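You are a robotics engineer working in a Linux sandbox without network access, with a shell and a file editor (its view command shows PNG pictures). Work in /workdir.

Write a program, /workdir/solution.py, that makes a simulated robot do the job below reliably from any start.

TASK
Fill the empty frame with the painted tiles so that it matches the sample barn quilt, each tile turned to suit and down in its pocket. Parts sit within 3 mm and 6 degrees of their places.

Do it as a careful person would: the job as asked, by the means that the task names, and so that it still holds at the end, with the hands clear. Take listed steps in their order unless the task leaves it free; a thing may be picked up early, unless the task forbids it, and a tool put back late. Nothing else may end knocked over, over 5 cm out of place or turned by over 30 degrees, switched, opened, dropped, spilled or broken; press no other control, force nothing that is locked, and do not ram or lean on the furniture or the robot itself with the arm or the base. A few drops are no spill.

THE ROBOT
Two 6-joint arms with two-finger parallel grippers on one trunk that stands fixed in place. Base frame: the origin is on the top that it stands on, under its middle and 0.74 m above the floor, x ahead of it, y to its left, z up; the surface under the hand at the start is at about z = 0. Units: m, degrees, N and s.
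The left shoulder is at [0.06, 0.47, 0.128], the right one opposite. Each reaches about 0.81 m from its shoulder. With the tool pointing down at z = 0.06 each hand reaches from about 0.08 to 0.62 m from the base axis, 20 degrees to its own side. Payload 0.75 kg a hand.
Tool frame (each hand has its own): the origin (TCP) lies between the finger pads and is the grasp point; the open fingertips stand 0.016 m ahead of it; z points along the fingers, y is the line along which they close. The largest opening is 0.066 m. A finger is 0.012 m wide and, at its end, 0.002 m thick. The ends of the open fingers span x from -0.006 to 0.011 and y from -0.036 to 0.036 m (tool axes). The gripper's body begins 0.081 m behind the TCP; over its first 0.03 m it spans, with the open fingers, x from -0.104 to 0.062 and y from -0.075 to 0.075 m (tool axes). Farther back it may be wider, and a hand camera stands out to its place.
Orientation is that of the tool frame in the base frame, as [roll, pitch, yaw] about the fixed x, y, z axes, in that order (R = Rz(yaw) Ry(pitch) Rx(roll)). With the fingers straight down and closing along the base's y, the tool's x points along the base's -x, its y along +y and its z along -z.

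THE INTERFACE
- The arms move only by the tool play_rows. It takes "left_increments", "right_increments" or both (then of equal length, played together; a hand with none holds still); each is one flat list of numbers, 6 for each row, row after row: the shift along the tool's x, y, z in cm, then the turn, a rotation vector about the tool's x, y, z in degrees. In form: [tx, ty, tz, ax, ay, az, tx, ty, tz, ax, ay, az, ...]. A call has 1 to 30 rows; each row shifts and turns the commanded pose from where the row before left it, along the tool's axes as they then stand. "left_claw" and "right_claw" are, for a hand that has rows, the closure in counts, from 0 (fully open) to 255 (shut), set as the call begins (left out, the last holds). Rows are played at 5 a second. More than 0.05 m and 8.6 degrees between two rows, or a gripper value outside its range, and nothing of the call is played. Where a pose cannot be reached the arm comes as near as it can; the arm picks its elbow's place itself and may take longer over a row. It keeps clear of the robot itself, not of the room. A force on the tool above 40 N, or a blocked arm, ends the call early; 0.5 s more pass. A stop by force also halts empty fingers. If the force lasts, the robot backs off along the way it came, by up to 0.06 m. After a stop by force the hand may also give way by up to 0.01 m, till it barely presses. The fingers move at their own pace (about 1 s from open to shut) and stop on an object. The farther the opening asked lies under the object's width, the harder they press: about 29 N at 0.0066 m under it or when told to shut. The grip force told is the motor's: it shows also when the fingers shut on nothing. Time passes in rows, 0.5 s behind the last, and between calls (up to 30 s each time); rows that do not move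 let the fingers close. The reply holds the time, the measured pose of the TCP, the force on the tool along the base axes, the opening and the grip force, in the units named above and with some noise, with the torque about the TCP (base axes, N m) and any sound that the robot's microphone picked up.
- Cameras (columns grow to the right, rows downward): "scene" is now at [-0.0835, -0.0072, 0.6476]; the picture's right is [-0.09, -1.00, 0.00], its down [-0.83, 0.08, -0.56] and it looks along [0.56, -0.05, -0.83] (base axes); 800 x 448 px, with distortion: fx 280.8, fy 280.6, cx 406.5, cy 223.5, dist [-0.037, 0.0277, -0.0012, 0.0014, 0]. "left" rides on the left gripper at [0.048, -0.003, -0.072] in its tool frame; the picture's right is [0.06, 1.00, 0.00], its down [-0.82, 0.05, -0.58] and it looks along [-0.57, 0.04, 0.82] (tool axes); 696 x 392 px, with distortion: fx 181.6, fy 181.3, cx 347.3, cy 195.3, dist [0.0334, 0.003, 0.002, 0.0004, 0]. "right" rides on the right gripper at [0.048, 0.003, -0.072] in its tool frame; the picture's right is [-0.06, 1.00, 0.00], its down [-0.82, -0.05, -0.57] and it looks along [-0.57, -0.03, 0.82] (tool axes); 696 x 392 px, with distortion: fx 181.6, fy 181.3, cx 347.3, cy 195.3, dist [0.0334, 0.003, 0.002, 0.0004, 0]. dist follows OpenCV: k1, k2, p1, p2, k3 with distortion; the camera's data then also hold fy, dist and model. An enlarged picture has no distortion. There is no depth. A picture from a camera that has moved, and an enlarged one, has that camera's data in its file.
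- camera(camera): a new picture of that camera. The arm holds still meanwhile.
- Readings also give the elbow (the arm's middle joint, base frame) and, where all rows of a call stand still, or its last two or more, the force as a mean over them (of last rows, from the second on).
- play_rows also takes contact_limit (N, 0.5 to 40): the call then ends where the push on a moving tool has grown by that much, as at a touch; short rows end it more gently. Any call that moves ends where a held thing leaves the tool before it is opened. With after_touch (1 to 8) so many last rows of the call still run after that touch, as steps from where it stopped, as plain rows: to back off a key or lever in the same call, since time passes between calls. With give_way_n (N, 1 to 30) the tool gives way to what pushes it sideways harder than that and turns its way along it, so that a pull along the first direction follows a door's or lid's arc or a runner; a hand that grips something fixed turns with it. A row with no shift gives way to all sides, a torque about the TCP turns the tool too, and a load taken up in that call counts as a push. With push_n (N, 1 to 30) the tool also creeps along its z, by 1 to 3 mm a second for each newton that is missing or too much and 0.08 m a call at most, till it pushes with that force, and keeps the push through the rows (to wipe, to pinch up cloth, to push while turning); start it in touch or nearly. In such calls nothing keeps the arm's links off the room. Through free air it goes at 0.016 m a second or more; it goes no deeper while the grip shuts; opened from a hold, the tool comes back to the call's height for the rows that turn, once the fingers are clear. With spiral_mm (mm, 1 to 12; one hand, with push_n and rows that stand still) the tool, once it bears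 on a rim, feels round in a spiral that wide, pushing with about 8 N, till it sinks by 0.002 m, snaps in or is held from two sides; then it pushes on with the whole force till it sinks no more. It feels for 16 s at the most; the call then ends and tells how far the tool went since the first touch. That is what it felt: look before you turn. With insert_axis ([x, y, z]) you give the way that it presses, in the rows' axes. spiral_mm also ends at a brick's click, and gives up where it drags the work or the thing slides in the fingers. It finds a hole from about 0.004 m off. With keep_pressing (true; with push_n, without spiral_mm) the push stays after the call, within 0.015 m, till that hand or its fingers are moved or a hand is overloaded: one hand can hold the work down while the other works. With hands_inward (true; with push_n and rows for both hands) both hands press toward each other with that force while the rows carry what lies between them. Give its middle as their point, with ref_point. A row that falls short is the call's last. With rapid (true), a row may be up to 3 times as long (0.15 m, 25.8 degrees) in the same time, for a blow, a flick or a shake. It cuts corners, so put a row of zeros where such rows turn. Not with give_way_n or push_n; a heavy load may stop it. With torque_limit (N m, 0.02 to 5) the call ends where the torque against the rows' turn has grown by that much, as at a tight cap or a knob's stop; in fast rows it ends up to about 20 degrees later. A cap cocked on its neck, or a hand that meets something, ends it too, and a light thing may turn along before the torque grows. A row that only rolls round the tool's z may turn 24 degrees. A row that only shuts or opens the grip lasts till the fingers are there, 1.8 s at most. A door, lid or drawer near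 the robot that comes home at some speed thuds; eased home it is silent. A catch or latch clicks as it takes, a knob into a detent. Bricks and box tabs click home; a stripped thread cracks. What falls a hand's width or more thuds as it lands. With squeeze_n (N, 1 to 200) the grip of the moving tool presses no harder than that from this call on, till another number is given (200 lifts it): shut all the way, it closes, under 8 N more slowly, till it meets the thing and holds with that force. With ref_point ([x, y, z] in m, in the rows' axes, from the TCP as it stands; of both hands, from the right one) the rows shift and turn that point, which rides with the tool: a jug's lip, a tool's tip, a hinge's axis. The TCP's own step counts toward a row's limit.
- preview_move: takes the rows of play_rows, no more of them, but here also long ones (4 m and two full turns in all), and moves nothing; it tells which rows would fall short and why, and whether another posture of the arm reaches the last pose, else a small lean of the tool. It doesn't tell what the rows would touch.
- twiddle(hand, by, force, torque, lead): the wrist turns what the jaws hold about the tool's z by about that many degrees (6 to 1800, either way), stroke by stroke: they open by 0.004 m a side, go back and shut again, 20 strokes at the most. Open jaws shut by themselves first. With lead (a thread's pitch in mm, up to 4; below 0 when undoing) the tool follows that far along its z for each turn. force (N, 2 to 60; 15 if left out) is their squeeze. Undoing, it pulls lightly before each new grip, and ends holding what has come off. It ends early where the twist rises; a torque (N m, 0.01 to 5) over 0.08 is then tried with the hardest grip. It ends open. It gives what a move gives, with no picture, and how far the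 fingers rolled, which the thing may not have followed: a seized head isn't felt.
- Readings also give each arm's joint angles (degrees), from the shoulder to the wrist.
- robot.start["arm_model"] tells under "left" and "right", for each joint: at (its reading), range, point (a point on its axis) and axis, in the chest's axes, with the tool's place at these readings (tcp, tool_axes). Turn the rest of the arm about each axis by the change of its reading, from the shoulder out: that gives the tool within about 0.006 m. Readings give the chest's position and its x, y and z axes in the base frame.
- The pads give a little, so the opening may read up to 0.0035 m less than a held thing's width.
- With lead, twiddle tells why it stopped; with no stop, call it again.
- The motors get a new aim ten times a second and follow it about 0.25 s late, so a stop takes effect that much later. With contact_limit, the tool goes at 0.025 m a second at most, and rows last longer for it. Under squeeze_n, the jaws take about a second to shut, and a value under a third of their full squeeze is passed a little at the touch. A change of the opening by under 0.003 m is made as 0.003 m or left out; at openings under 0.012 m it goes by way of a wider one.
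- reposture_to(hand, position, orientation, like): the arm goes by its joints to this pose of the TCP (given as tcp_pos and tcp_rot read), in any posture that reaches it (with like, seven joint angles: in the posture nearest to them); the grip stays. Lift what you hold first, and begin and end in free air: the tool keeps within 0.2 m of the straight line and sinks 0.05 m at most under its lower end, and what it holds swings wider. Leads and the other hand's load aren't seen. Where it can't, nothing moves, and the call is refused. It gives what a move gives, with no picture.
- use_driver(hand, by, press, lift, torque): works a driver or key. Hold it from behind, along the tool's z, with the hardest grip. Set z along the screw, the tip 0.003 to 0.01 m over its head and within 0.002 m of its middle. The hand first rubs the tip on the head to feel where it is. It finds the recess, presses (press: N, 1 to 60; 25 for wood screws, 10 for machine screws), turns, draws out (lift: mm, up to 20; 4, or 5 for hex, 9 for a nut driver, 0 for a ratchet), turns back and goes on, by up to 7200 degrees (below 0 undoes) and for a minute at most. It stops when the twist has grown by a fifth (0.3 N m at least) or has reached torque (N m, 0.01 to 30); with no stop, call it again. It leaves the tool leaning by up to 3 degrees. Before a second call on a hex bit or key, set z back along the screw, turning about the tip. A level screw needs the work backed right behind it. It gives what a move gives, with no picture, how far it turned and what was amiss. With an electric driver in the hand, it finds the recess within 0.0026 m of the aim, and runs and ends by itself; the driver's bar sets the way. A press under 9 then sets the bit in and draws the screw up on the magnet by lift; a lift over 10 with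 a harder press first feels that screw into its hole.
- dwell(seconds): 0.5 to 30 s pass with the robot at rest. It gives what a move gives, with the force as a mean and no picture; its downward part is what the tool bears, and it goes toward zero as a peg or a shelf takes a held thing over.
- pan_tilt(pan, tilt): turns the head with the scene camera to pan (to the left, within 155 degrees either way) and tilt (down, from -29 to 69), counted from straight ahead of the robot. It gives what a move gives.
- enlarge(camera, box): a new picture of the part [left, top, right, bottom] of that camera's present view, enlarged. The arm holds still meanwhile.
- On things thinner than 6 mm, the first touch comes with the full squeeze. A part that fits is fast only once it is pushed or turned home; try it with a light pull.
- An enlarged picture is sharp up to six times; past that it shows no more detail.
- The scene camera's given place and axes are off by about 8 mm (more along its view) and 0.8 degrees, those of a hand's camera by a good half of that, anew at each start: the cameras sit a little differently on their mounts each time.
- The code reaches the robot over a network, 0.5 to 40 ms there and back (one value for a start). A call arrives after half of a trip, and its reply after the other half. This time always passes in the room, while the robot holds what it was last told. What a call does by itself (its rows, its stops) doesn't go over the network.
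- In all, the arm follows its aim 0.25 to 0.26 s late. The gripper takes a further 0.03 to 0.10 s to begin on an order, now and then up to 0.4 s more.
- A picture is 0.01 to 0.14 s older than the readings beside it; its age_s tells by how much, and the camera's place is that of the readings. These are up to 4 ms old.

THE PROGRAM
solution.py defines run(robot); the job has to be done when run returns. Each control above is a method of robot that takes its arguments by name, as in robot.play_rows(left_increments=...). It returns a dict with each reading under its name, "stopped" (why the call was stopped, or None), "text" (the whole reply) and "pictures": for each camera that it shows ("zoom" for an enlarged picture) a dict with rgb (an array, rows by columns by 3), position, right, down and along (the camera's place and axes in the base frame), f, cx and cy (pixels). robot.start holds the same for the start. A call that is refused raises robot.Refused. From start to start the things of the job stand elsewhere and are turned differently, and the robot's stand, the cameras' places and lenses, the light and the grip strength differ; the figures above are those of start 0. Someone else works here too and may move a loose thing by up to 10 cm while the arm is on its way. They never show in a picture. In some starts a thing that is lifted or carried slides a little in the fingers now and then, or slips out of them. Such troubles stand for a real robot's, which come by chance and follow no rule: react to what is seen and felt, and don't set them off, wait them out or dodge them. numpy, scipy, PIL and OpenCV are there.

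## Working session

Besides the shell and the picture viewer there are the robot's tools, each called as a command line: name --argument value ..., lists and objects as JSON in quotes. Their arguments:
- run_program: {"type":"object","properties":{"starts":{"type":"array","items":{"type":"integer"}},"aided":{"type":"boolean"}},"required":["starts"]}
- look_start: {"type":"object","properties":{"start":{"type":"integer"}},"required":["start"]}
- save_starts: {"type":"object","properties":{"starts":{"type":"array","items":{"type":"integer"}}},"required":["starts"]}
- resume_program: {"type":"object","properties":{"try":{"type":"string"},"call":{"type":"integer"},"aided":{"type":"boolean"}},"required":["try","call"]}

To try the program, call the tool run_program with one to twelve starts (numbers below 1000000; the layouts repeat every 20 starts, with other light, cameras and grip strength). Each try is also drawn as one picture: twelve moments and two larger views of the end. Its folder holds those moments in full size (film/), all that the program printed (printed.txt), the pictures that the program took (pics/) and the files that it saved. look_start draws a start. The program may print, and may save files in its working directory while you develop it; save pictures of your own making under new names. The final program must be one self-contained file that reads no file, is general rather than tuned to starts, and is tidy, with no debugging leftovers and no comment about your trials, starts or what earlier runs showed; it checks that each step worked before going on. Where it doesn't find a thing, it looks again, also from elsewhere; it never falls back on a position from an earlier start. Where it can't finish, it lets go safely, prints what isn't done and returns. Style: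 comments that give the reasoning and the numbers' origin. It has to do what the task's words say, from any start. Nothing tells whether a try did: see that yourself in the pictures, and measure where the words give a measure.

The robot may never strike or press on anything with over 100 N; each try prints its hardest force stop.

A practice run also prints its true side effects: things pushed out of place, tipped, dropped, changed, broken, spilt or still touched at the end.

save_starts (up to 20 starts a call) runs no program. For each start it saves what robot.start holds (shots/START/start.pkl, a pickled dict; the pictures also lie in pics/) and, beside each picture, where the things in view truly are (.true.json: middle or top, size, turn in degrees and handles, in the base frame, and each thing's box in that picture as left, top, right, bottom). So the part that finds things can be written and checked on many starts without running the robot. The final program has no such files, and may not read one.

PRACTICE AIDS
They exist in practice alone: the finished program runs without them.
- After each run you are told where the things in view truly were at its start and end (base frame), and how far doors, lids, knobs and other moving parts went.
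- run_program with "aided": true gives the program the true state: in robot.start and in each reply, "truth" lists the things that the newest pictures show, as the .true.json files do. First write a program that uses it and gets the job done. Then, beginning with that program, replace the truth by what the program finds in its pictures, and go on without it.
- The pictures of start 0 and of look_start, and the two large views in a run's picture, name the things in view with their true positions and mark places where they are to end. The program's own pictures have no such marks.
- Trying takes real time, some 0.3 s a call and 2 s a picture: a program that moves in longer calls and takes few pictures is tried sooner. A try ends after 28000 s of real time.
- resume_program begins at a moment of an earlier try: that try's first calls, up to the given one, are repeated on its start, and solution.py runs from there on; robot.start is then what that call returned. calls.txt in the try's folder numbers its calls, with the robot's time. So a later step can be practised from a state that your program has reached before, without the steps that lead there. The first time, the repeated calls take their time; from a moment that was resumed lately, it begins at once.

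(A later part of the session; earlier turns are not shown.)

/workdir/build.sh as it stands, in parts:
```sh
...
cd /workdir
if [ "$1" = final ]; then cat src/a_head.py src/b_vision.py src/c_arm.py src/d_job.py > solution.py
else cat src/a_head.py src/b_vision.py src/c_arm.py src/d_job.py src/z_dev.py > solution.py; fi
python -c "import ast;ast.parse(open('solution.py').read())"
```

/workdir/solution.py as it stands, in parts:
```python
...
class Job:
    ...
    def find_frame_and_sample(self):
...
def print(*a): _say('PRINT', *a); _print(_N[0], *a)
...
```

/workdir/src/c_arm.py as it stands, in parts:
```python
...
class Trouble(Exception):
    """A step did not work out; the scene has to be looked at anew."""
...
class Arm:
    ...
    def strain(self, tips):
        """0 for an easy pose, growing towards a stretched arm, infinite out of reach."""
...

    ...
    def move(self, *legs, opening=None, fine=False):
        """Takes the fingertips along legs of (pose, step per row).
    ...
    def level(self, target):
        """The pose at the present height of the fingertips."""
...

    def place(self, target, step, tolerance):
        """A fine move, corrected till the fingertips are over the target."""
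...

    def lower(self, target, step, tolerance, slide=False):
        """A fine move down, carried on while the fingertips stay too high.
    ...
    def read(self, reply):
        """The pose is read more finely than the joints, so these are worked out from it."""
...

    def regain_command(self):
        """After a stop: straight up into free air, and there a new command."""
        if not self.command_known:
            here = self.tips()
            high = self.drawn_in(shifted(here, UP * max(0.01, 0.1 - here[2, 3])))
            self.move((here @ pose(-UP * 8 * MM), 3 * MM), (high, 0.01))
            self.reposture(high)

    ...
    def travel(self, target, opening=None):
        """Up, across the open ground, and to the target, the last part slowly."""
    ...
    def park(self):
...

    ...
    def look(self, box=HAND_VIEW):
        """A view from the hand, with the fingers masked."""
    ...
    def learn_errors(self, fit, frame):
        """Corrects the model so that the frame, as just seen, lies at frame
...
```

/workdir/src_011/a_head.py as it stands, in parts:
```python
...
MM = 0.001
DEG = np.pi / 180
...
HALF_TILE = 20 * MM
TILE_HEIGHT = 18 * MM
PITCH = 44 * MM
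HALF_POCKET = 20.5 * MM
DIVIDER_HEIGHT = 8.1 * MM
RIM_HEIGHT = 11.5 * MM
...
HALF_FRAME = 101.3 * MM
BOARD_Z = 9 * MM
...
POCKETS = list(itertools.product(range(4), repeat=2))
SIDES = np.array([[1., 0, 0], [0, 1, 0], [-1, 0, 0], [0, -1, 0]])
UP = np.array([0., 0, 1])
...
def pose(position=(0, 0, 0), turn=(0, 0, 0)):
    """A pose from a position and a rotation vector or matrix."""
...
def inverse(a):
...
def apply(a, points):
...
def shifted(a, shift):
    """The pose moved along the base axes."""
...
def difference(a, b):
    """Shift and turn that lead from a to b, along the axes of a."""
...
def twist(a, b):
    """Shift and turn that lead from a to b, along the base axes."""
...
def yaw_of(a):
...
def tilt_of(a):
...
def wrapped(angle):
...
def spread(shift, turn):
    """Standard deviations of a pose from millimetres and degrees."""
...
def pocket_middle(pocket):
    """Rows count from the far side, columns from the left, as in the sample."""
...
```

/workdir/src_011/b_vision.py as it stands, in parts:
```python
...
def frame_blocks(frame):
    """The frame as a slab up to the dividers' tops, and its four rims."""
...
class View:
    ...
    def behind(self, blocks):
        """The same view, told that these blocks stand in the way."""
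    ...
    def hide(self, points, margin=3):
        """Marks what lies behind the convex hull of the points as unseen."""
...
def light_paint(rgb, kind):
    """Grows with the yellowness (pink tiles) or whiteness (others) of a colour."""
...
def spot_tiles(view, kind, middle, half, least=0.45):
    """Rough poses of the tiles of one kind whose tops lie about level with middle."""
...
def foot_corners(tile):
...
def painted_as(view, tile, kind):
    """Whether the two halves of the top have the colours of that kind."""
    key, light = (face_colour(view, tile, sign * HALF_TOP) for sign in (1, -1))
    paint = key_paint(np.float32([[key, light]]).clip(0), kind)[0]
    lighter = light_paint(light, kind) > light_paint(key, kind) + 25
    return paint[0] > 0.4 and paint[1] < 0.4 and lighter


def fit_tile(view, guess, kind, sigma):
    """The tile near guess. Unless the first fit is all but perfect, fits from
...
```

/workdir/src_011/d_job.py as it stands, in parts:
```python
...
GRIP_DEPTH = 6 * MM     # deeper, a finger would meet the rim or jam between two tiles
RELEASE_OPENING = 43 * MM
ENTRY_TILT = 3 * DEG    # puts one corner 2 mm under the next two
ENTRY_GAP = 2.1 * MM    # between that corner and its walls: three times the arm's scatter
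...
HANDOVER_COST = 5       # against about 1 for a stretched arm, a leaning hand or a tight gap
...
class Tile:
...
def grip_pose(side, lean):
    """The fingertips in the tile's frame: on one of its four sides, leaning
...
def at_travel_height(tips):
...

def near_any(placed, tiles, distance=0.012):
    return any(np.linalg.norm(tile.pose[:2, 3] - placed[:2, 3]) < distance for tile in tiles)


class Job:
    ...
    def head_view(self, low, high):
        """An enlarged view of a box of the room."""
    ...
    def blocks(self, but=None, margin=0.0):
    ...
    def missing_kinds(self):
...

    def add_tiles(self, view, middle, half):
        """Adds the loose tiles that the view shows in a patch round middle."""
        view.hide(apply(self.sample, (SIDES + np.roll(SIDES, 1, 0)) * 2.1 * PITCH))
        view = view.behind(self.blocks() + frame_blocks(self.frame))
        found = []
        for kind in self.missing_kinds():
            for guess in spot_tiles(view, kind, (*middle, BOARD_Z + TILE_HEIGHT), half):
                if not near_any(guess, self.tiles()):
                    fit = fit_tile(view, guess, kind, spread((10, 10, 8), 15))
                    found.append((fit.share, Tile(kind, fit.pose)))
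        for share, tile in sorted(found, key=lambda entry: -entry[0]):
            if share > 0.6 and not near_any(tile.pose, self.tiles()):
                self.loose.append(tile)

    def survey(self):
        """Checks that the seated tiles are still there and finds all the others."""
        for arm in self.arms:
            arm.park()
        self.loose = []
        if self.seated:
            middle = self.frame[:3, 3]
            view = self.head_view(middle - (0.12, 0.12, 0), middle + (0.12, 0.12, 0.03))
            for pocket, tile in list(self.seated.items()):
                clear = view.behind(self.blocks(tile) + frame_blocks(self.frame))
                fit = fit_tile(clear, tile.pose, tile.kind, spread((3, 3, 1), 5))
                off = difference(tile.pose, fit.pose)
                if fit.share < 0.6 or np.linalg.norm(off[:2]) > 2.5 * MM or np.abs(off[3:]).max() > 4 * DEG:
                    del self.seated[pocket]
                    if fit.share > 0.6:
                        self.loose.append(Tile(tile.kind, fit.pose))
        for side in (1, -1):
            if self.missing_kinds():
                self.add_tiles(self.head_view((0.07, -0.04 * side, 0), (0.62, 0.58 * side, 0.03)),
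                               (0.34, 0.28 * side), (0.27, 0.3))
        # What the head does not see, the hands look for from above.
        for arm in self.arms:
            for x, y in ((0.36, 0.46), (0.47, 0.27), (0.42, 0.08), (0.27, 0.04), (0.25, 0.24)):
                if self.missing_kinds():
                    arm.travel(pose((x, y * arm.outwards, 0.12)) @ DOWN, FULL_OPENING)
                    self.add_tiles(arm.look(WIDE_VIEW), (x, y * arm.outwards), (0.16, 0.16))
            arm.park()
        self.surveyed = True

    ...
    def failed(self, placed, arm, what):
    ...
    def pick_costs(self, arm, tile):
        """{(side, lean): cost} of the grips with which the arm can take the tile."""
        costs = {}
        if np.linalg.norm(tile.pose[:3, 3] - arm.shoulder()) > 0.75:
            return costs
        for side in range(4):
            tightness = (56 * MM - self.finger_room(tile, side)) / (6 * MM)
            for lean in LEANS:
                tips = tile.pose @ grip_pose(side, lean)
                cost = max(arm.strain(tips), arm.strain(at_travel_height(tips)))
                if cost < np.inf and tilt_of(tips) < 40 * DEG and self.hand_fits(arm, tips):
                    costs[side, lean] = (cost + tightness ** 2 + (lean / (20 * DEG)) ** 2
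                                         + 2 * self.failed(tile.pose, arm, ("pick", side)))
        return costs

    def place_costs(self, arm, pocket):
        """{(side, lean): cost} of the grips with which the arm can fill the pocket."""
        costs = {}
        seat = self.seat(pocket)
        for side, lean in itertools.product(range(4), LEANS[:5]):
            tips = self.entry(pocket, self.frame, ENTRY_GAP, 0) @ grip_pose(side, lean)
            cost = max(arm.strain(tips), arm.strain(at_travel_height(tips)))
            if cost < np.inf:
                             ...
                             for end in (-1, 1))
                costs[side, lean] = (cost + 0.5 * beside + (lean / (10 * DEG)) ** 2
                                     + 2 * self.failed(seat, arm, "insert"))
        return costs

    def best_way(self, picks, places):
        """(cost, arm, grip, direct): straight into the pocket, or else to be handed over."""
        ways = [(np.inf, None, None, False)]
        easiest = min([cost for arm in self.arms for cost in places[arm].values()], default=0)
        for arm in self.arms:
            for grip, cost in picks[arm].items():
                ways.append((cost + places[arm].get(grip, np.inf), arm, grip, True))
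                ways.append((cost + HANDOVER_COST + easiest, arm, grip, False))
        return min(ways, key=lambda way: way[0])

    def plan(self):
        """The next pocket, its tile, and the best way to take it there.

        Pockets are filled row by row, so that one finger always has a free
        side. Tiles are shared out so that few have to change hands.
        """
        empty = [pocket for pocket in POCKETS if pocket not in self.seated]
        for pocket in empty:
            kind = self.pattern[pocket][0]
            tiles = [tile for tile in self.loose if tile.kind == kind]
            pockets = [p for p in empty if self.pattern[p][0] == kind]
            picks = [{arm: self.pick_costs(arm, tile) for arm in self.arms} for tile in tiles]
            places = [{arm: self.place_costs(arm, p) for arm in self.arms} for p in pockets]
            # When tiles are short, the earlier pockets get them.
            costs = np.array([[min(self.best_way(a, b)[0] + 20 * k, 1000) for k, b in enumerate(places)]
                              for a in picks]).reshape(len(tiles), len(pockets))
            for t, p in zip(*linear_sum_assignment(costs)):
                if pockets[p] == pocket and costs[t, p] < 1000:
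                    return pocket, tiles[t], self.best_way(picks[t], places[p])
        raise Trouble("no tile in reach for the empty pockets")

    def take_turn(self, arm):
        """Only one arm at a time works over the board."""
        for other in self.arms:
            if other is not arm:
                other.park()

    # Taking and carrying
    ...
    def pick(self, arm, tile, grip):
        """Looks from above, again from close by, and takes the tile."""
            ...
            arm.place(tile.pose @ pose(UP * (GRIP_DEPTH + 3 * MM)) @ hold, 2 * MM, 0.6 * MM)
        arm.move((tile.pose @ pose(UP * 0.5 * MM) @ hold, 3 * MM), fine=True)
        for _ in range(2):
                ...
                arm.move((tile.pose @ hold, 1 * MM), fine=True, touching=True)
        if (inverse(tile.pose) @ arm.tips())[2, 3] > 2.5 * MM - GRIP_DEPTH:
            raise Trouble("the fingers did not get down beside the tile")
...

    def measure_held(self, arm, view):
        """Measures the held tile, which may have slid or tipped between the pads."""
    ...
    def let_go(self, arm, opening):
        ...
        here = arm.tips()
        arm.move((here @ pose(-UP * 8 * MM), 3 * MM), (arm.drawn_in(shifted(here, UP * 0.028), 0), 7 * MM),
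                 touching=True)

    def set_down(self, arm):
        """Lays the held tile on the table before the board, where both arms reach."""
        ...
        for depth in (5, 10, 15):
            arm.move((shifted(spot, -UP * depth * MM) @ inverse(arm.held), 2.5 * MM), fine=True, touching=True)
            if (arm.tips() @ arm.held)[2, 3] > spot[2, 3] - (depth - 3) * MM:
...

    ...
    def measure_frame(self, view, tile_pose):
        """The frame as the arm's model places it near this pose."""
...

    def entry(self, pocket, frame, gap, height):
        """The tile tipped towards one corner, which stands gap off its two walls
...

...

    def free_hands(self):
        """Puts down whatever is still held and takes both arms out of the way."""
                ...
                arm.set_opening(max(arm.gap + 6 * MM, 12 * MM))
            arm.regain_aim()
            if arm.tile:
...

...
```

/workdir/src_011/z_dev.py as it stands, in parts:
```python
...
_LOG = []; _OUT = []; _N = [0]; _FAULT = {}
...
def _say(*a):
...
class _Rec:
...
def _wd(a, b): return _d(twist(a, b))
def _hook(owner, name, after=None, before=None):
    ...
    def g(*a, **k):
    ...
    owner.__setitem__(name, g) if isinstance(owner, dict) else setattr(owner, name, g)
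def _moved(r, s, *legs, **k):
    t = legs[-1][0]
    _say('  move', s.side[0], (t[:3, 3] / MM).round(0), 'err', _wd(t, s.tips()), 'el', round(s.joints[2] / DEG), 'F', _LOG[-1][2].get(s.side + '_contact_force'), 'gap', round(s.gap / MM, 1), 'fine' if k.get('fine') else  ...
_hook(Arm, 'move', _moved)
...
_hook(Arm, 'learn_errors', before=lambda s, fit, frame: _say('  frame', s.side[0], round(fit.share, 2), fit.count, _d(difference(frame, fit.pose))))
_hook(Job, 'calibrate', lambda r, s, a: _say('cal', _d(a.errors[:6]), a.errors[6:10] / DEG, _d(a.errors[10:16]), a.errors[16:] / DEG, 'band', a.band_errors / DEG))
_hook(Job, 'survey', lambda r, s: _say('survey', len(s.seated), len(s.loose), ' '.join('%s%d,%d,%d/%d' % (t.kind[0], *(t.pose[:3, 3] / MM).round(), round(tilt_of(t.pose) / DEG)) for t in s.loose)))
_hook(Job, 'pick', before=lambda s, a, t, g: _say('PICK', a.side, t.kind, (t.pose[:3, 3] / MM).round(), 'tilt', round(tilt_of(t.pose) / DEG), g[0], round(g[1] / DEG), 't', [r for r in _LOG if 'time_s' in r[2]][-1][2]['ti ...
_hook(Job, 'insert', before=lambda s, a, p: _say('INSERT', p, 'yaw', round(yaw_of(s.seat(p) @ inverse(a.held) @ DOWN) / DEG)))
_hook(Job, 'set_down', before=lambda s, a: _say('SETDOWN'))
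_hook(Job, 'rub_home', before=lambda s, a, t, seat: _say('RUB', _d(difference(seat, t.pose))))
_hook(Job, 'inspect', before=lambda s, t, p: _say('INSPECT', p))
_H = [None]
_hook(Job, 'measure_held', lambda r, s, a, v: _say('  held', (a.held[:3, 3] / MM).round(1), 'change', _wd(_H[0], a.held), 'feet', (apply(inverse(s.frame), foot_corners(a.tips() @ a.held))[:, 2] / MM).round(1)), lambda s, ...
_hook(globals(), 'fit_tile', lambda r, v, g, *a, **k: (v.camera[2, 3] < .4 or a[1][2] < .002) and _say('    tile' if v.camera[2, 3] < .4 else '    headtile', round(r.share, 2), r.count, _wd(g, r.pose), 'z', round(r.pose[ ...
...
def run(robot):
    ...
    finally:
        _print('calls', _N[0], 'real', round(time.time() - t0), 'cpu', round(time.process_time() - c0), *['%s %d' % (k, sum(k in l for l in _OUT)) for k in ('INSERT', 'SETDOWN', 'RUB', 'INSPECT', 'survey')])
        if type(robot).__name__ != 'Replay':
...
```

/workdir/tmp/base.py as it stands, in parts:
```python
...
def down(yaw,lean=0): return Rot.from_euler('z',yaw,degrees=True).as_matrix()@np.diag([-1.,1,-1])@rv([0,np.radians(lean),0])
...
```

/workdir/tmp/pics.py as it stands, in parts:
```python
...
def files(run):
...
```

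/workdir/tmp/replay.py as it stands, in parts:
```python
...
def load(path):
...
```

```bash
cd /workdir && python - <<'E'
p='src/b_vision.py'; s=open(p).read()
a='''    lighter = light_paint(light, kind) > light_paint(key, kind) + 25
    return paint[0] > 0.4 and paint[1] < 0.4 and lighter
'''
b='''    # Either half may lie in the hand's shadow, so brightness itself does not count.
    paleness = [light_paint(colour, kind) / max(colour.max(), 45) for colour in (key, light)]
    return paint[0] > 0.4 and paint[1] < 0.4 and paleness[1] > paleness[0] + 0.1
'''
assert a in s; open(p,'w').write(s.replace(a,b))

p='src/d_job.py'; s=open(p).read()
def rep(a,b):
    global s
    assert s.count(a)==1,(s.count(a),a); s=s.replace(a,b)
def between(a,b,new):
    global s
    i=s.index(a); j=s.index(b,i); s=s[:i]+new+s[j:]
between('ENTRY_TILT =','LEANS =','''ENTRY_GAP = 2.1 * MM    # between a tile's leading corner and its walls: three times the arm's scatter
HOVER = TILE_HEIGHT + 10 * MM       # of that corner over the floor, while the hand takes aim
''')
rep('''def near_any(''','''def at_rim(pocket):
    """Whether the pocket touches the rim, along the frame's x and along its y."""
    return np.isin(pocket, (0, 3))


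def near_any(''')
between('    def add_tiles','        # What the head does not see','''    def add_tiles(self, view, middle, half):
        """Adds the loose tiles that the view shows with their tops in a patch round middle."""
        view.hide(apply(self.sample, (SIDES + np.roll(SIDES, 1, 0)) * 2.1 * PITCH))
        view = view.behind(self.blocks() + frame_blocks(self.frame))
        found = []
        for kind in self.missing_kinds():
            for guess in spot_tiles(view, kind, middle, half):
                if not near_any(guess, self.tiles()):
                    fit = fit_tile(view, guess, kind, spread((10, 10, 8), 15))
                    found.append((fit.share, Tile(kind, fit.pose)))
        for share, tile in sorted(found, key=lambda entry: -entry[0]):
            # Halves of neighbouring tiles can look like one more tile between them,
            # so one that overlaps others has to be seen all round.
            overlaps = near_any(tile.pose, self.tiles(), 0.034)
            if share > (0.85 if overlaps else 0.6) and not near_any(tile.pose, self.tiles()):
                self.loose.append(tile)

    def check_seated(self, view):
        """Takes tiles off the list of seated ones if the view does not show them so."""
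        fits = {pocket: fit_tile(view.behind(self.blocks(tile) + frame_blocks(self.frame)),
                                 tile.pose, tile.kind, spread((3, 3, 1), 5))
                for pocket, tile in self.seated.items()}
        offs = {pocket: twist(self.seat(pocket), fit.pose) for pocket, fit in fits.items() if fit.share > 0.6}
        # What all tiles are off by is the camera's error.
        common = np.median([np.zeros(2)] + [off[:2] for off in offs.values()], axis=0)
        for pocket, fit in fits.items():
            off = offs.get(pocket)
            if off is None:
                del self.seated[pocket]
            elif np.linalg.norm(off[:2] - common) > 3 * MM or np.abs(off[3:]).max() > FLAT:
                self.loose.append(Tile(self.seated.pop(pocket).kind, fit.pose))

    def survey(self):
        """Checks that the seated tiles are still there and finds all the others."""
        for arm in self.arms:
            arm.park()
        self.loose = []
        middle = self.frame[:3, 3]
        view = self.head_view(middle - (0.13, 0.13, 0), middle + (0.13, 0.13, 0.04))
        self.check_seated(view)
        self.add_tiles(view, middle + UP * (TILE_HEIGHT + DIVIDER_HEIGHT / 2), (HALF_FRAME, HALF_FRAME))
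        top = BOARD_Z + TILE_HEIGHT
        for side in (1, -1):
            if self.missing_kinds():
                self.add_tiles(self.head_view((0.07, -0.04 * side, 0), (0.62, 0.58 * side, 0.03)),
                               (0.34, 0.28 * side, top), (0.27, 0.3))
''')
rep("(x, y * arm.outwards), (0.16, 0.16))","(x, y * arm.outwards, top), (0.16, 0.16))")
rep('''LEANS =''','''FLAT = 4.5 * DEG        # a tile needs at least 6 degrees to stick in its pocket
LEANS =''')
rep('''                    costs[side, lean] = (cost + tightness ** 2 + (lean / (20 * DEG)) ** 2
''','''                    costs[side, lean] = ((cost + (lean / (20 * DEG)) ** 2) / 2 + tightness ** 2
''')
rep("self.entry(pocket, self.frame, ENTRY_GAP, 0) @ grip_pose","self.entry(arm, pocket, self.frame, ENTRY_GAP, 0) @ grip_pose")
rep('''(lean / (10 * DEG)) ** 2
                                     + 2 * self.failed(seat, arm, "insert"))''','''(lean / (20 * DEG)) ** 2
                                     + 4 * self.failed(seat, arm, ("insert", side % 2)))''')
between('    def best_way','    def take_turn','''    def best_way(self, picks, places):
        """(cost, arm, grip, direct): straight into the pocket, or else to be handed over."""
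        ways = [(np.inf, None, None, False)]
        easiest = min([cost for costs in places.values() for cost in costs.values()], default=0)
        for arm, costs in picks.items():
            for grip, cost in costs.items():
                ways.append((cost + places[arm].get(grip, np.inf), arm, grip, True))
                ways.append((cost + HANDOVER_COST + easiest, arm, grip, False))
        return min(ways, key=lambda way: way[0])

    def pick_options(self, tile):
        return {arm: self.pick_costs(arm, tile) for arm in self.arms}

    def place_options(self, pocket):
        return {arm: self.place_costs(arm, pocket) if pocket else {} for arm in self.arms}

    def plan(self):
        """The next pocket and its tile.

        Pockets are filled row by row, so that one finger always has a free
        side. Tiles are shared out so that few have to change hands.
        """
        empty = [pocket for pocket in POCKETS if pocket not in self.seated]
        for pocket in empty:
            kind = self.pattern[pocket][0]
            tiles = [tile for tile in self.loose if tile.kind == kind]
            pockets = [p for p in empty if self.pattern[p][0] == kind]
            places = [self.place_options(p) for p in pockets]
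            # When tiles are short, the earlier pockets get them.
            costs = np.array([[min(self.best_way(picks, place)[0] + 20 * k, 1000) for k, place in enumerate(places)]
                              for picks in map(self.pick_options, tiles)]).reshape(len(tiles), len(pockets))
            for t, p in zip(*linear_sum_assignment(costs)):
                if pockets[p] == pocket and costs[t, p] < 1000:
                    return pocket, tiles[t]
        raise Trouble("no tile in reach for the empty pockets")

''')
between('''        arm.move((tile.pose @ pose(UP * 0.5 * MM) @ hold''','''        if (inverse(tile.pose) @ arm.tips())[2, 3] > 2.5''','''        arm.lower(tile.pose @ hold, 3 * MM, 1.3 * MM)
''')
rep('''        arm.lower(tile.pose @ hold, 3 * MM, 1.3 * MM)
        if (inverse(tile.pose) @ arm.tips())[2, 3] > 2.5 * MM - GRIP_DEPTH:
''','''        if arm.lower(tile.pose @ hold, 3 * MM, 1.3 * MM) > 2.5 * MM:
''')
rep(''', 0), 7 * MM),
                 touching=True)''',''', 0), 7 * MM))''')
rep("2.5 * MM), fine=True, touching=True)","2.5 * MM), fine=True)")
between('    def entry(','    def free_hands','''    def entry(self, arm, pocket, frame, gaps, height, most_tilt=np.inf):
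        """The tile tipped towards one corner, which stands gaps off its two walls
        and height over the floor.

        The corner points to a rim if there is one: that is high enough to guide
        an almost level tile. Towards a divider it takes 6 degrees to get the
        corner in before the far edge touches down.
        """
        low = np.where(at_rim(pocket), np.sign(pocket_middle(pocket)[:2]), (-1, arm.outwards))
        tilts = np.minimum(np.where(at_rim(pocket), 3, 6) * DEG, most_tilt)
        corner = pocket_middle(pocket) + np.r_[low * (HALF_POCKET - gaps), height]
        return (frame @ pose(corner, np.cross(UP, np.r_[low * tilts, 0]))
                @ pose(np.r_[-low * HALF_TILE, TILE_HEIGHT], UP * self.pattern[pocket][1]))

    def take_aim(self, arm):
        """Measures the held tile and the frame in one picture; returns the frame."""
        view = arm.look()
        self.measure_held(arm, view)
        fit = self.measure_frame(view, arm.tips() @ arm.held)
        in_hand = inverse(arm.tips()) @ fit.pose
        if fit.count > 25:
            arm.learn_errors(fit, self.frame)
        return arm.tips() @ in_hand

    def slide_in(self, arm, pocket, frame, firmness):
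        """Lowers one corner into the pocket, slides it to the walls, and goes down along them."""
        def tips_at(*entry):
            return self.entry(arm, pocket, frame, *entry) @ inverse(arm.held)

        rims = at_rim(pocket)
        # Aiming three times the arm's scatter beyond a wall presses on it with 2 to 3 N.
        beyond = -np.where(rims, 2.2, 3) * MM * firmness
        arm.place(tips_at(ENTRY_GAP, TILE_HEIGHT + 3 * MM), 3 * MM, 1.2 * MM)
        arm.place(tips_at(ENTRY_GAP, RIM_HEIGHT + 2 * MM), 2.5 * MM, 0.9 * MM)
        # Each slide is made 3 mm under its wall's top, with the far edge still clear.
        if rims.any():
            height = RIM_HEIGHT - 3.3 * MM
            arm.lower(tips_at(ENTRY_GAP, height), 2 * MM, 1 * MM)
        if not rims.all():
            height = DIVIDER_HEIGHT - 2.8 * MM
            arm.lower(tips_at(np.where(rims, beyond, ENTRY_GAP), height), 1.5 * MM, 0.8 * MM, slide=rims.any())
        arm.move((arm.level(tips_at(beyond, height)), 1.5 * MM), (tips_at(beyond, 2.5 * MM, 3 * DEG), 1.5 * MM),
                 (tips_at(0.3 * MM, -1.5 * MM, 1.5 * DEG), 2 * MM), fine=True)

    def insert(self, arm, pocket, grip):
        """Seats the held tile; it is let go only once all its corners are down."""
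        tile = arm.tile
        self.failures.append((self.seat(pocket)[:2, 3], arm, ("insert", grip[0] % 2)))
        arm.travel(self.entry(arm, pocket, self.frame, ENTRY_GAP, HOVER) @ inverse(arm.held))
        for firmness in (1, 1.5, 1, 2):
            frame = self.take_aim(arm)
            self.slide_in(arm, pocket, frame, firmness)
            self.measure_held(arm, arm.look().behind(self.blocks() + frame_blocks(frame)))
            heights = apply(inverse(frame), foot_corners(arm.tips() @ arm.held))[:, 2]
            if heights.max() < DIVIDER_HEIGHT - 2 * MM:
                break
            arm.move((shifted(arm.tips(), UP * (HOVER - heights.min())), 4 * MM))
        else:
            raise Trouble("the tile does not go into its pocket")
        tile.pose = arm.tips() @ arm.held
        self.let_go(arm, RELEASE_OPENING)
        if not self.confirm(arm, tile, pocket):
            raise Trouble("the tile does not lie flat in its pocket")
        self.failures.pop()

    def confirm(self, arm, tile, pocket):
        """Counts the tile as seated if the hand's camera shows it flat in its pocket."""
        view = arm.look()
        frame = self.measure_frame(view, tile.pose).pose
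        seat = self.seat(pocket, frame)
        view = view.behind(self.blocks(tile) + frame_blocks(frame))
        fit = fit_tile(view, seat, tile.kind, spread(5, 8))
        if fit.share < 0.85:
            fit = max(fit, fit_tile(view, tile.pose, tile.kind, spread(5, 8)), key=lambda f: f.share)
        if fit.share < 0.6:
            return False
        # A tile that lies on the dividers stands 4 to 8 mm high.
        off = difference(seat, fit.pose)
        if np.abs(off[:3]).max() > 3 * MM or np.abs(off[3:]).max() > FLAT:
            tile.pose = fit.pose
            return False
        if tile in self.loose:
            self.loose.remove(tile)
        tile.pose, self.seated[pocket] = self.seat(pocket), tile
        return True

    def inspect(self, tile, pocket):
        """Has the nearer hand look whether a tile that the head saw at its pocket is down in it."""
        above = [(arm, shifted(self.seat(pocket) @ grip_pose(side, lean), UP * 0.032))
                 for arm in self.arms for side in range(4) for lean in LEANS[:3]]
        arm, tips = min(above, key=lambda way: way[0].strain(at_travel_height(way[1])) + 10 * tilt_of(way[1]))
        self.take_turn(arm)
        arm.travel(tips, 50 * MM)
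        return self.confirm(arm, tile, pocket)

    def own_pocket(self, tile):
        """The empty pocket at which the tile lies, if it is the right one and rightly turned."""
        for pocket in POCKETS:
            seat = self.seat(pocket)
            if (pocket not in self.seated and self.pattern[pocket][0] == tile.kind
                    and near_any(seat, [tile]) and abs(difference(seat, tile.pose)[5]) < 15 * DEG):
                return pocket
        return None

    # The course of the job

    def carry(self, tile, pocket):
        """Takes the tile to its pocket, or else to the table between the arms."""
        _, arm, grip, direct = self.best_way(self.pick_options(tile), self.place_options(pocket))
        if arm is None:
            raise Trouble(f"the {tile.kind} tile is out of reach")
        self.pick(arm, tile, grip)
        if direct:
            self.insert(arm, pocket, grip)
        else:
            self.set_down(arm)

    def step(self):
        """Clears a stray tile off the frame, else reseats one, else fills the next pocket."""
        on_frame = [tile for tile in self.loose
                    if np.abs((inverse(self.frame) @ tile.pose)[:2, 3]).max() < 2 * PITCH + 1.2 * HALF_TILE]
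        strays = [tile for tile in on_frame if self.own_pocket(tile) is None]
        if strays:
            self.carry(max(strays, key=lambda stray: stray.pose[2, 3]), None)
            self.survey()       # it may have hidden others
        elif on_frame:
            tile, pocket = on_frame[0], self.own_pocket(on_frame[0])
            if not self.inspect(tile, pocket):
                self.carry(tile, pocket)
        else:
            pocket, tile = self.plan()
            self.carry(tile, pocket)

''')
rep("regain_aim","regain_command")
open(p,'w').write(s)

p='src/z_dev.py'; s=open(p).read()
rep(", 'T' if k.get('touching') else ''",", len(legs)")
rep(", 'band', a.band_errors / DEG","")
rep("before=lambda s, a, p: _say('INSERT', p,","before=lambda s, a, p, g: _say('INSERT', p, a.side, 'lean', round(g[1] / DEG),")
between("_hook(Job, 'rub_home'","_hook(Job, 'inspect'","""_C = {}
def _corners(a):
    p, f = _C['p'], _C['f']
    low = np.where(at_rim(p), np.sign(pocket_middle(p)[:2]), (-1, a.outwards))
    c = apply(inverse(f), foot_corners(a.tips() @ a.held)) - pocket_middle(p); c[:, :2] *= low
    c = c[[np.argmax(c[:, 0] * u + c[:, 1] * v) for u, v in ((1, 1), (-1, 1), (1, -1), (-1, -1))]] / MM
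    return 'gap %s far %s z %s yaw %.1f' % ((20.5 - c[0, :2]).round(1), (20.5 + c[3, :2]).round(1), c[:, 2].round(1), wrapped(yaw_of(inverse(f) @ a.tips() @ a.held) - _C['y']) / DEG)
_hook(Job, 'slide_in', before=lambda s, a, p, f, k: (_C.update(p=p, f=f, y=s.pattern[p][1], on=1), _say('TRY', p, a.side, 'close', 'x' if abs(a.tips()[0, 1]) > .7 else 'y', 'el', round(a.joints[2] / DEG), 'tilt', round(tilt_of(a.tips()) / DEG), k)))
_hook(Job, 'confirm', lambda r, s, a, t, p: _say('CONFIRM', r))
""")
rep("def _moved(r, s, *legs, **k):\n","def _moved(r, s, *legs, **k):\n    if _C.get('on'): return _say('  slide', len(legs), _corners(s), 'err', _wd(legs[-1][0], s.tips())[:3], 'el', round(s.joints[2] / DEG), 'F', _LOG[-1][2].get(s.side + '_contact_force'))\n")
rep("'feet', (apply(inverse(s.frame), foot_corners(a.tips() @ a.held))[:, 2] / MM).round(1))","'RESULT ' + _corners(a) if _C.pop('on', 0) else '')")
rep("('INSERT', 'SETDOWN', 'RUB', 'INSPECT', 'survey')","('INSERT', 'TRY', 'SETDOWN', 'INSPECT', 'survey')")
rep("_hook(Job, 'survey', lambda","_hook(Job, 'free_hands', before=lambda s: _C.clear())\n_hook(Job, 'survey', lambda")
open(p,'w').write(s)
E
./build.sh; grep -n "survey\|headtile" runs/011_start10/trace.txt | tail -42 | cut -c1-250; cat tmp/t1.py | head -60
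```

```text
461:362     headtile 0.86 50 [ 3.6 -0.4  0.1 -0.9  1.1 -0.2] z 33.1
462:362     headtile 0.96 52 [ 3.  -0.9  0.1 -0.3  1.   0. ] z 33.1
463:362     headtile 0.96 52 [2.9 0.1 0.1 0.  0.9 0.1] z 33.1
464:362     headtile 0.94 50 [ 3.3 -0.9  0.   0.3  0.9  0.3] z 33.0
465:362 survey 8 8 p337,-14,33/1 b294,75,33/1 p293,-12,33/1 t292,-57,33/1 r251,76,33/1 t250,31,33/1 b249,-12,33/1 r249,-57,33/1
503:400     headtile 0.94 50 [ 1.7 -1.8 -0.1 -0.4  1.3  0.3] z 32.9
504:400     headtile 0.94 50 [ 2.3 -1.8  0.  -0.1  1.1  0.1] z 33.0
505:400     headtile 0.98 52 [ 2.  -1.   0.   0.4  1.   0.4] z 33.0
506:400     headtile 1.0 52 [ 2.4 -0.8 -0.   0.8  1.1  0.4] z 33.0
507:400     headtile 0.93 50 [ 2.4 -1.8 -0.  -0.2  1.1 -0. ] z 33.0
508:400     headtile 0.93 50 [ 2.4 -1.3  0.2 -0.   1.   0.2] z 33.2
509:400     headtile 0.98 52 [ 2.5 -1.4  0.   0.7  1.2  0.4] z 33.0
510:400     headtile 0.89 48 [ 2.8 -1.6  0.1  0.1  1.3  0.1] z 33.1
511:400     headtile 0.94 51 [ 3.  -1.7  0.1 -0.4  0.9 -0.1] z 33.1
512:400     headtile 0.91 52 [ 3.4 -1.4  0.  -0.3  1.1  0. ] z 33.0
513:400     headtile 0.94 51 [ 3.7 -1.1  0.2  0.1  1.   0.2] z 33.2
514:400     headtile 0.94 50 [ 3.3 -1.8  0.1  0.5  1.3  0.1] z 33.1
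515:402 survey 3 14 b381,29,33/1 t338,73,33/1 p337,30,33/1 b336,-58,33/1 p294,30,33/1 p337,-15,33/1 b295,74,33/1 p294,-13,33/1 t293,-58,33/1 r254,75,29/1 t251,31,32/1 b252,-13,29/0 t259,51,25/12 r251,-58,30/1
521:406     headtile 0.94 51 [ 1.7 -1.7 -0.1 -0.4  1.3  0.2] z 32.9
522:406     headtile 0.98 53 [ 2.  -1.  -0.   0.4  1.   0.5] z 33.0
523:406     headtile 0.98 52 [ 2.4 -0.8 -0.   0.8  1.1  0.4] z 33.0
524:408 survey 3 13 p294,30,33/0 r254,75,29/1 t251,31,32/1 b297,75,30/1 b384,29,29/0 b252,-13,29/0 p295,-13,32/1 p339,30,31/1 t340,74,30/1 p339,-14,31/1 t260,55,26/14 r251,-58,30/1 b338,-58,31/1
530:412     headtile 0.94 51 [ 1.7 -1.8 -0.1 -0.4  1.3  0.2] z 32.9
531:412     headtile 0.98 53 [ 2.  -1.  -0.   0.3  0.9  0.5] z 33.0
532:412     headtile 0.98 52 [ 2.4 -0.8 -0.   0.9  1.2  0.4] z 33.0
533:414 survey 3 14 p294,30,33/0 p295,-13,32/1 r254,75,29/1 t251,31,32/1 b297,75,30/1 b384,29,29/0 b252,-13,29/0 p339,30,31/1 t340,74,30/1 p339,-14,31/1 t260,51,25/11 p318,37,26/10 r251,-58,30/0 b338,-58,31/1
539:420     headtile 0.94 51 [ 1.7 -1.8 -0.1 -0.4  1.3  0.2] z 32.9
540:420     headtile 0.98 53 [ 2.  -1.  -0.   0.3  0.9  0.4] z 33.0
541:420     headtile 0.98 52 [ 2.4 -0.8 -0.   0.9  1.2  0.4] z 33.0
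542:422 survey 3 14 p294,30,33/0 r254,75,29/1 t251,31,32/1 b297,75,30/1 b384,29,29/0 b252,-13,29/0 p295,-13,32/1 p339,30,32/1 t340,74,30/1 p339,-14,31/1 p319,36,26/10 t260,55,26/14 r251,-58,30/1 b338,-58,31/1
548:426     headtile 0.94 51 [ 1.7 -1.7 -0.  -0.4  1.3  0.2] z 33.0
549:426     headtile 0.98 53 [ 2.  -1.  -0.   0.3  0.9  0.4] z 33.0
550:426     headtile 0.98 52 [ 2.4 -0.8 -0.   0.8  1.1  0.4] z 33.0
551:428 survey 3 13 p294,30,33/0 p295,-13,31/1 r254,75,29/1 t251,31,32/1 b297,75,30/1 b384,29,29/0 b252,-13,29/0 p339,30,32/1 t340,74,30/1 p339,-14,31/1 t260,55,26/15 r251,-58,30/1 b338,-58,31/1
557:434     headtile 0.94 51 [ 1.7 -1.7 -0.1 -0.4  1.3  0.2] z 32.9
558:434     headtile 0.98 53 [ 2.  -1.  -0.   0.3  0.9  0.4] z 33.0
559:434     headtile 0.98 52 [ 2.4 -0.8 -0.   0.9  1.2  0.4] z 33.0
560:436 survey 3 15 p294,30,33/0 p295,-13,31/1 r254,75,29/1 t251,31,32/1 b297,75,30/1 b384,29,29/1 b252,-13,29/0 p339,30,31/1 t340,74,30/1 p338,-14,31/1 t260,55,26/14 p348,10,25/11 p318,37,26/9 b275,68,27/9 r251,-58,30/0
566:440     headtile 0.94 51 [ 1.7 -1.7 -0.1 -0.4  1.3  0.2] z 32.9
567:440     headtile 0.98 53 [ 2.  -1.   0.   0.3  0.9  0.5] z 33.0
568:440     headtile 0.98 52 [ 2.4 -0.8 -0.   0.8  1.1  0.4] z 33.0
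569:442 survey 3 14 p294,30,33/0 p295,-13,32/1 r254,75,29/1 t251,31,32/1 b297,75,30/1 b384,29,29/0 b252,-13,29/0 p339,30,32/1 t340,74,30/1 p338,-14,31/1 p319,36,26/10 t260,51,25/11 r251,-58,30/1 b338,-58,31/1
import sys,glob; sys.path.insert(0,'tmp')
from replay import *
from plot import grid
m=load('solution.py'); MM=.001; DEG=m.DEG
np.set_printoptions(precision=1,suppress=True,linewidth=220)
def cases(pat='*'):
    for f in sorted(glob.glob('tmp/set/%s.pkl'%pat)):
        for c in pickle.load(open(f,'rb')):
            v=m.View.__new__(m.View); v.rgb=c['rgb'].astype(np.float32); v.free=c['free'].astype(np.float32); v.camera=c['camera']; v.f=c['f']; v.centre=c['centre']
            v.blocks=[m.Block(m.inverse(a),l,h) for a,l,h in c['blocks']]; yield c,v
def draw(v,tile,label,met=None):
    im=v.rgb.astype(np.uint8)[...,::-1].copy(); p,al,inw,rate=m.tile_edges(v,tile)
    idx,pix,nrm,_=m.locate_edges(v,tile,p,al,inw,1*MM,rate); P=v.project(m.apply(tile,p)); seen=v.sees(m.apply(tile,p))
    c=v.project(tile[:3,3]); h=int(36*MM*v.pixels_per_metre(tile[:3,3])); k=230/(2*h)
    M=np.array([[k,0,115-k*c[0]],[0,k,115-k*c[1]]]); im=cv2.warpAffine(im,M,(230,230))
    for i,q in enumerate(P):
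        if seen[i]: cv2.circle(im,tuple((M@np.r_[q,1]).round().astype(int).tolist()),1,(0,255,0) if i in idx else (0,0,255),-1)
    cv2.putText(im,label,(2,12),0,.42,(255,255,255),1); return im
if __name__=='__main__':
    rng=np.random.default_rng(0); R=[]; ims=[]
    for c,v in cases(*sys.argv[1:2]):
        f=m.fit_tile(v,c['guess'],c['kind'],c['sigma']); d=m.difference(c['pose'],f.pose)
        wob=[]
        for k in range(3):
            g=m.stepped(f.pose,rng.normal(0,1,6)*np.minimum(c['sigma'],m.spread(1.5,2.5))); h=m.fit_tile(v,g,c['kind'],c['sigma']); wob.append(np.abs(m.difference(f.pose,h.pose))/m.spread(1,1) if h.share>.5 else np.full(6,9))
        wob=np.max(wob,0); R.append((c['share'],f.share,wob[:3].max(),wob[3:].max()))
        if f.share<.9 or wob[:3].max()>.6 or wob[3:].max()>2: ims.append((f.share,draw(v,f.pose,'%s %d %.2f>%.2f w%.1f %.1f'%(c['run'][14:],c['n'],c['share'],f.share,wob[:3].max(),wob[3:].max()))))
    R=np.array(R); print(len(R),'old',np.percentile(R[:,0],[2,10,25,50])*100,'new',np.percentile(R[:,1],[2,10,25,50])*100,'wobble',np.percentile(R[:,2],[50,75,90,98]),np.percentile(R[:,3],[50,75,90,98]),len(ims))
    ims=[i for s,i in sorted(ims,key=lambda x:x[0])][:24]; cv2.imwrite('tmp/a.png',np.vstack([np.hstack((ims+[ims[0]*0]*6)[k:k+6]) for k in range(0,len(ims),6)]))
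```

```bash
cd /workdir && cat > tmp/v5.py <<'E'
"""Scene survey offline on recorded runs; v5.py RUN[:call] (the frame view is taken from the first one unless call is given)."""
import sys,json,glob,time; sys.path.insert(0,'tmp')
from replay import *
m=load('solution.py')
class R:
    def __init__(s,run,at):
        s.start,s.log=pickle.load(open(run+'/log.pkl','rb')); s.F=files(run); q=[i for i,l in enumerate(s.log) if l[1].get('camera')=='scene']
        s.q=q[:3]+([i for i in q if i>=at-1] if at else [q[1]]+q[3:])
    def pan_tilt(s,**k): pass
    def camera(s,**k):
        i=s.q.pop(0); r=dict(s.log[i][2]); r['pictures']={a:dict(p,rgb=cv2.imread(s.F[i+1])[...,::-1].copy()) for a,p in r['pictures'].items()}; return r
    enlarge=camera
for run in sys.argv[1:]:
    run,_,at=run.partition(':')
    j=m.Job(R(run,int(at or 0))); t=time.time(); j.find_frame_and_sample(); j.arms=[]
    sh=[]; f=m.fit_tile
    def g(*a): r=f(*a); sh.append(round(r.share,2)); return r
    m.fit_tile=g; j.survey(); m.fit_tile=f; print(m._OUT[-1]); print(sorted(sh),round(time.time()-t))
E
(python tmp/v5.py runs/011_start10:440 runs/011_start0 runs/011_start3 & python tmp/v5.py runs/011_start10 runs/011_start16 runs/007_start7 runs/007_start13 runs/007_start17 2>&1 | tail -12; wait) | cut -c1-420; python tmp/t1.py
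```

```text
0 survey 0 16 b478,49,25/0 p290,266,24/1 p475,268,24/1 p324,384,23/1 b251,346,23/1 b452,404,23/1 r273,151,27/0 t398,285,24/2 b465,-182,27/2 r362,-344,25/0 t172,-242,25/12 t475,-366,21/0 t458,-93,25/1 r386,-135,23/1 r391,-236,20/1 p263,-373,26/0
[0.0, 0.0, 0.0, 0.0, 0.0, 0.32, 0.39, 0.73, 0.82, 0.89, 0.9, 0.91, 0.93, 0.94, 0.94, 0.95, 0.95, 0.95, 0.96, 0.96, 0.96, 0.97, 0.98] 9
0 survey 0 16 p530,203,24/15 p366,202,25/1 r439,203,25/1 p482,-28,27/1 b183,269,21/14 p414,390,25/13 t493,363,24/1 t182,179,23/13 b348,282,26/0 t187,-276,23/21 r267,-358,22/2 t355,-323,32/0 r475,-258,23/2 r424,-439,22/14 b340,-420,28/0 b497,-440,23/13
[0.0, 0.0, 0.0, 0.0, 0.0, 0.0, 0.0, 0.0, 0.0, 0.0, 0.37, 0.82, 0.82, 0.83, 0.85, 0.89, 0.91, 0.91, 0.92, 0.94, 0.94, 0.95, 0.97, 0.97, 0.97, 0.98, 0.99] 10
Traceback (most recent call last):
  File "/workdir/tmp/v5.py", line 15, in <module>
    j=m.Job(R(run,int(at or 0))); t=time.time(); j.find_frame_and_sample(); j.arms=[]
            ~^^^^^^^^^^^^^^^^^^
  File "/workdir/tmp/v5.py", line 7, in __init__
    s.start,s.log=pickle.load(open(run+'/log.pkl','rb')); s.F=files(run); q=[i for i,l in enumerate(s.log) if l[1].get('camera')=='scene']
                                                                                                              ~^^^
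KeyError: 1
0 survey 0 16 t381,-14,32/1 b250,-13,33/1 t338,73,32/1 t250,30,34/1 p338,-15,32/1 r382,73,31/1 r250,-58,31/1 r381,-58,31/1 b337,-58,31/1 b296,74,32/1 b382,29,32/1 r252,74,32/1 p294,-13,33/1 t293,-58,33/1 p293,30,33/1 p336,30,34/1
[0.32, 0.34, 0.37, 0.38, 0.4, 0.4, 0.41, 0.41, 0.42, 0.44, 0.44, 0.46, 0.91, 0.91, 0.94, 0.94, 0.94, 0.96, 0.96, 0.96, 0.96, 0.96, 0.96, 0.96, 0.96, 0.98, 1.0, 1.0] 6
0 survey 0 16 p265,238,26/1 p205,104,23/1 t354,227,23/1 b489,90,25/1 p510,280,24/14 t398,67,24/1 b281,122,22/2 r437,330,21/19 t349,-345,25/1 p479,-77,26/1 b507,-331,24/20 r466,-432,25/1 r163,-231,22/15 b313,-222,23/1 t197,-314,26/1 r438,-149,27/1
[0.0, 0.0, 0.0, 0.0, 0.0, 0.0, 0.0, 0.0, 0.27, 0.3, 0.32, 0.35, 0.38, 0.39, 0.45, 0.74, 0.89, 0.9, 0.91, 0.91, 0.91, 0.93, 0.93, 0.94, 0.94, 0.95, 0.95, 0.96, 0.97, 1.0, 1.0] 11
0 survey 0 16 r440,341,22/17 p392,189,24/1 t368,349,21/12 p513,-1,25/1 b322,70,27/1 p457,211,25/1 b188,179,22/14 t282,174,27/0 t209,-295,24/1 p481,-190,26/1 t382,-303,25/1 b389,-227,23/1 r533,-271,24/20 r523,-354,27/0 r322,-213,25/1 b511,-457,27/1
[0.0, 0.0, 0.28, 0.28, 0.29, 0.29, 0.32, 0.33, 0.33, 0.33, 0.45, 0.78, 0.83, 0.84, 0.84, 0.85, 0.86, 0.89, 0.91, 0.92, 0.94, 0.95, 0.95, 0.96, 0.96, 0.98, 1.0] 10
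110 old [ 7.6 66.6 73.1 85.7] new [ 89.4  95.   96.3 100. ] wobble [0.  0.  0.1 0.2] [0.2 0.4 0.7 1.3] 5
```

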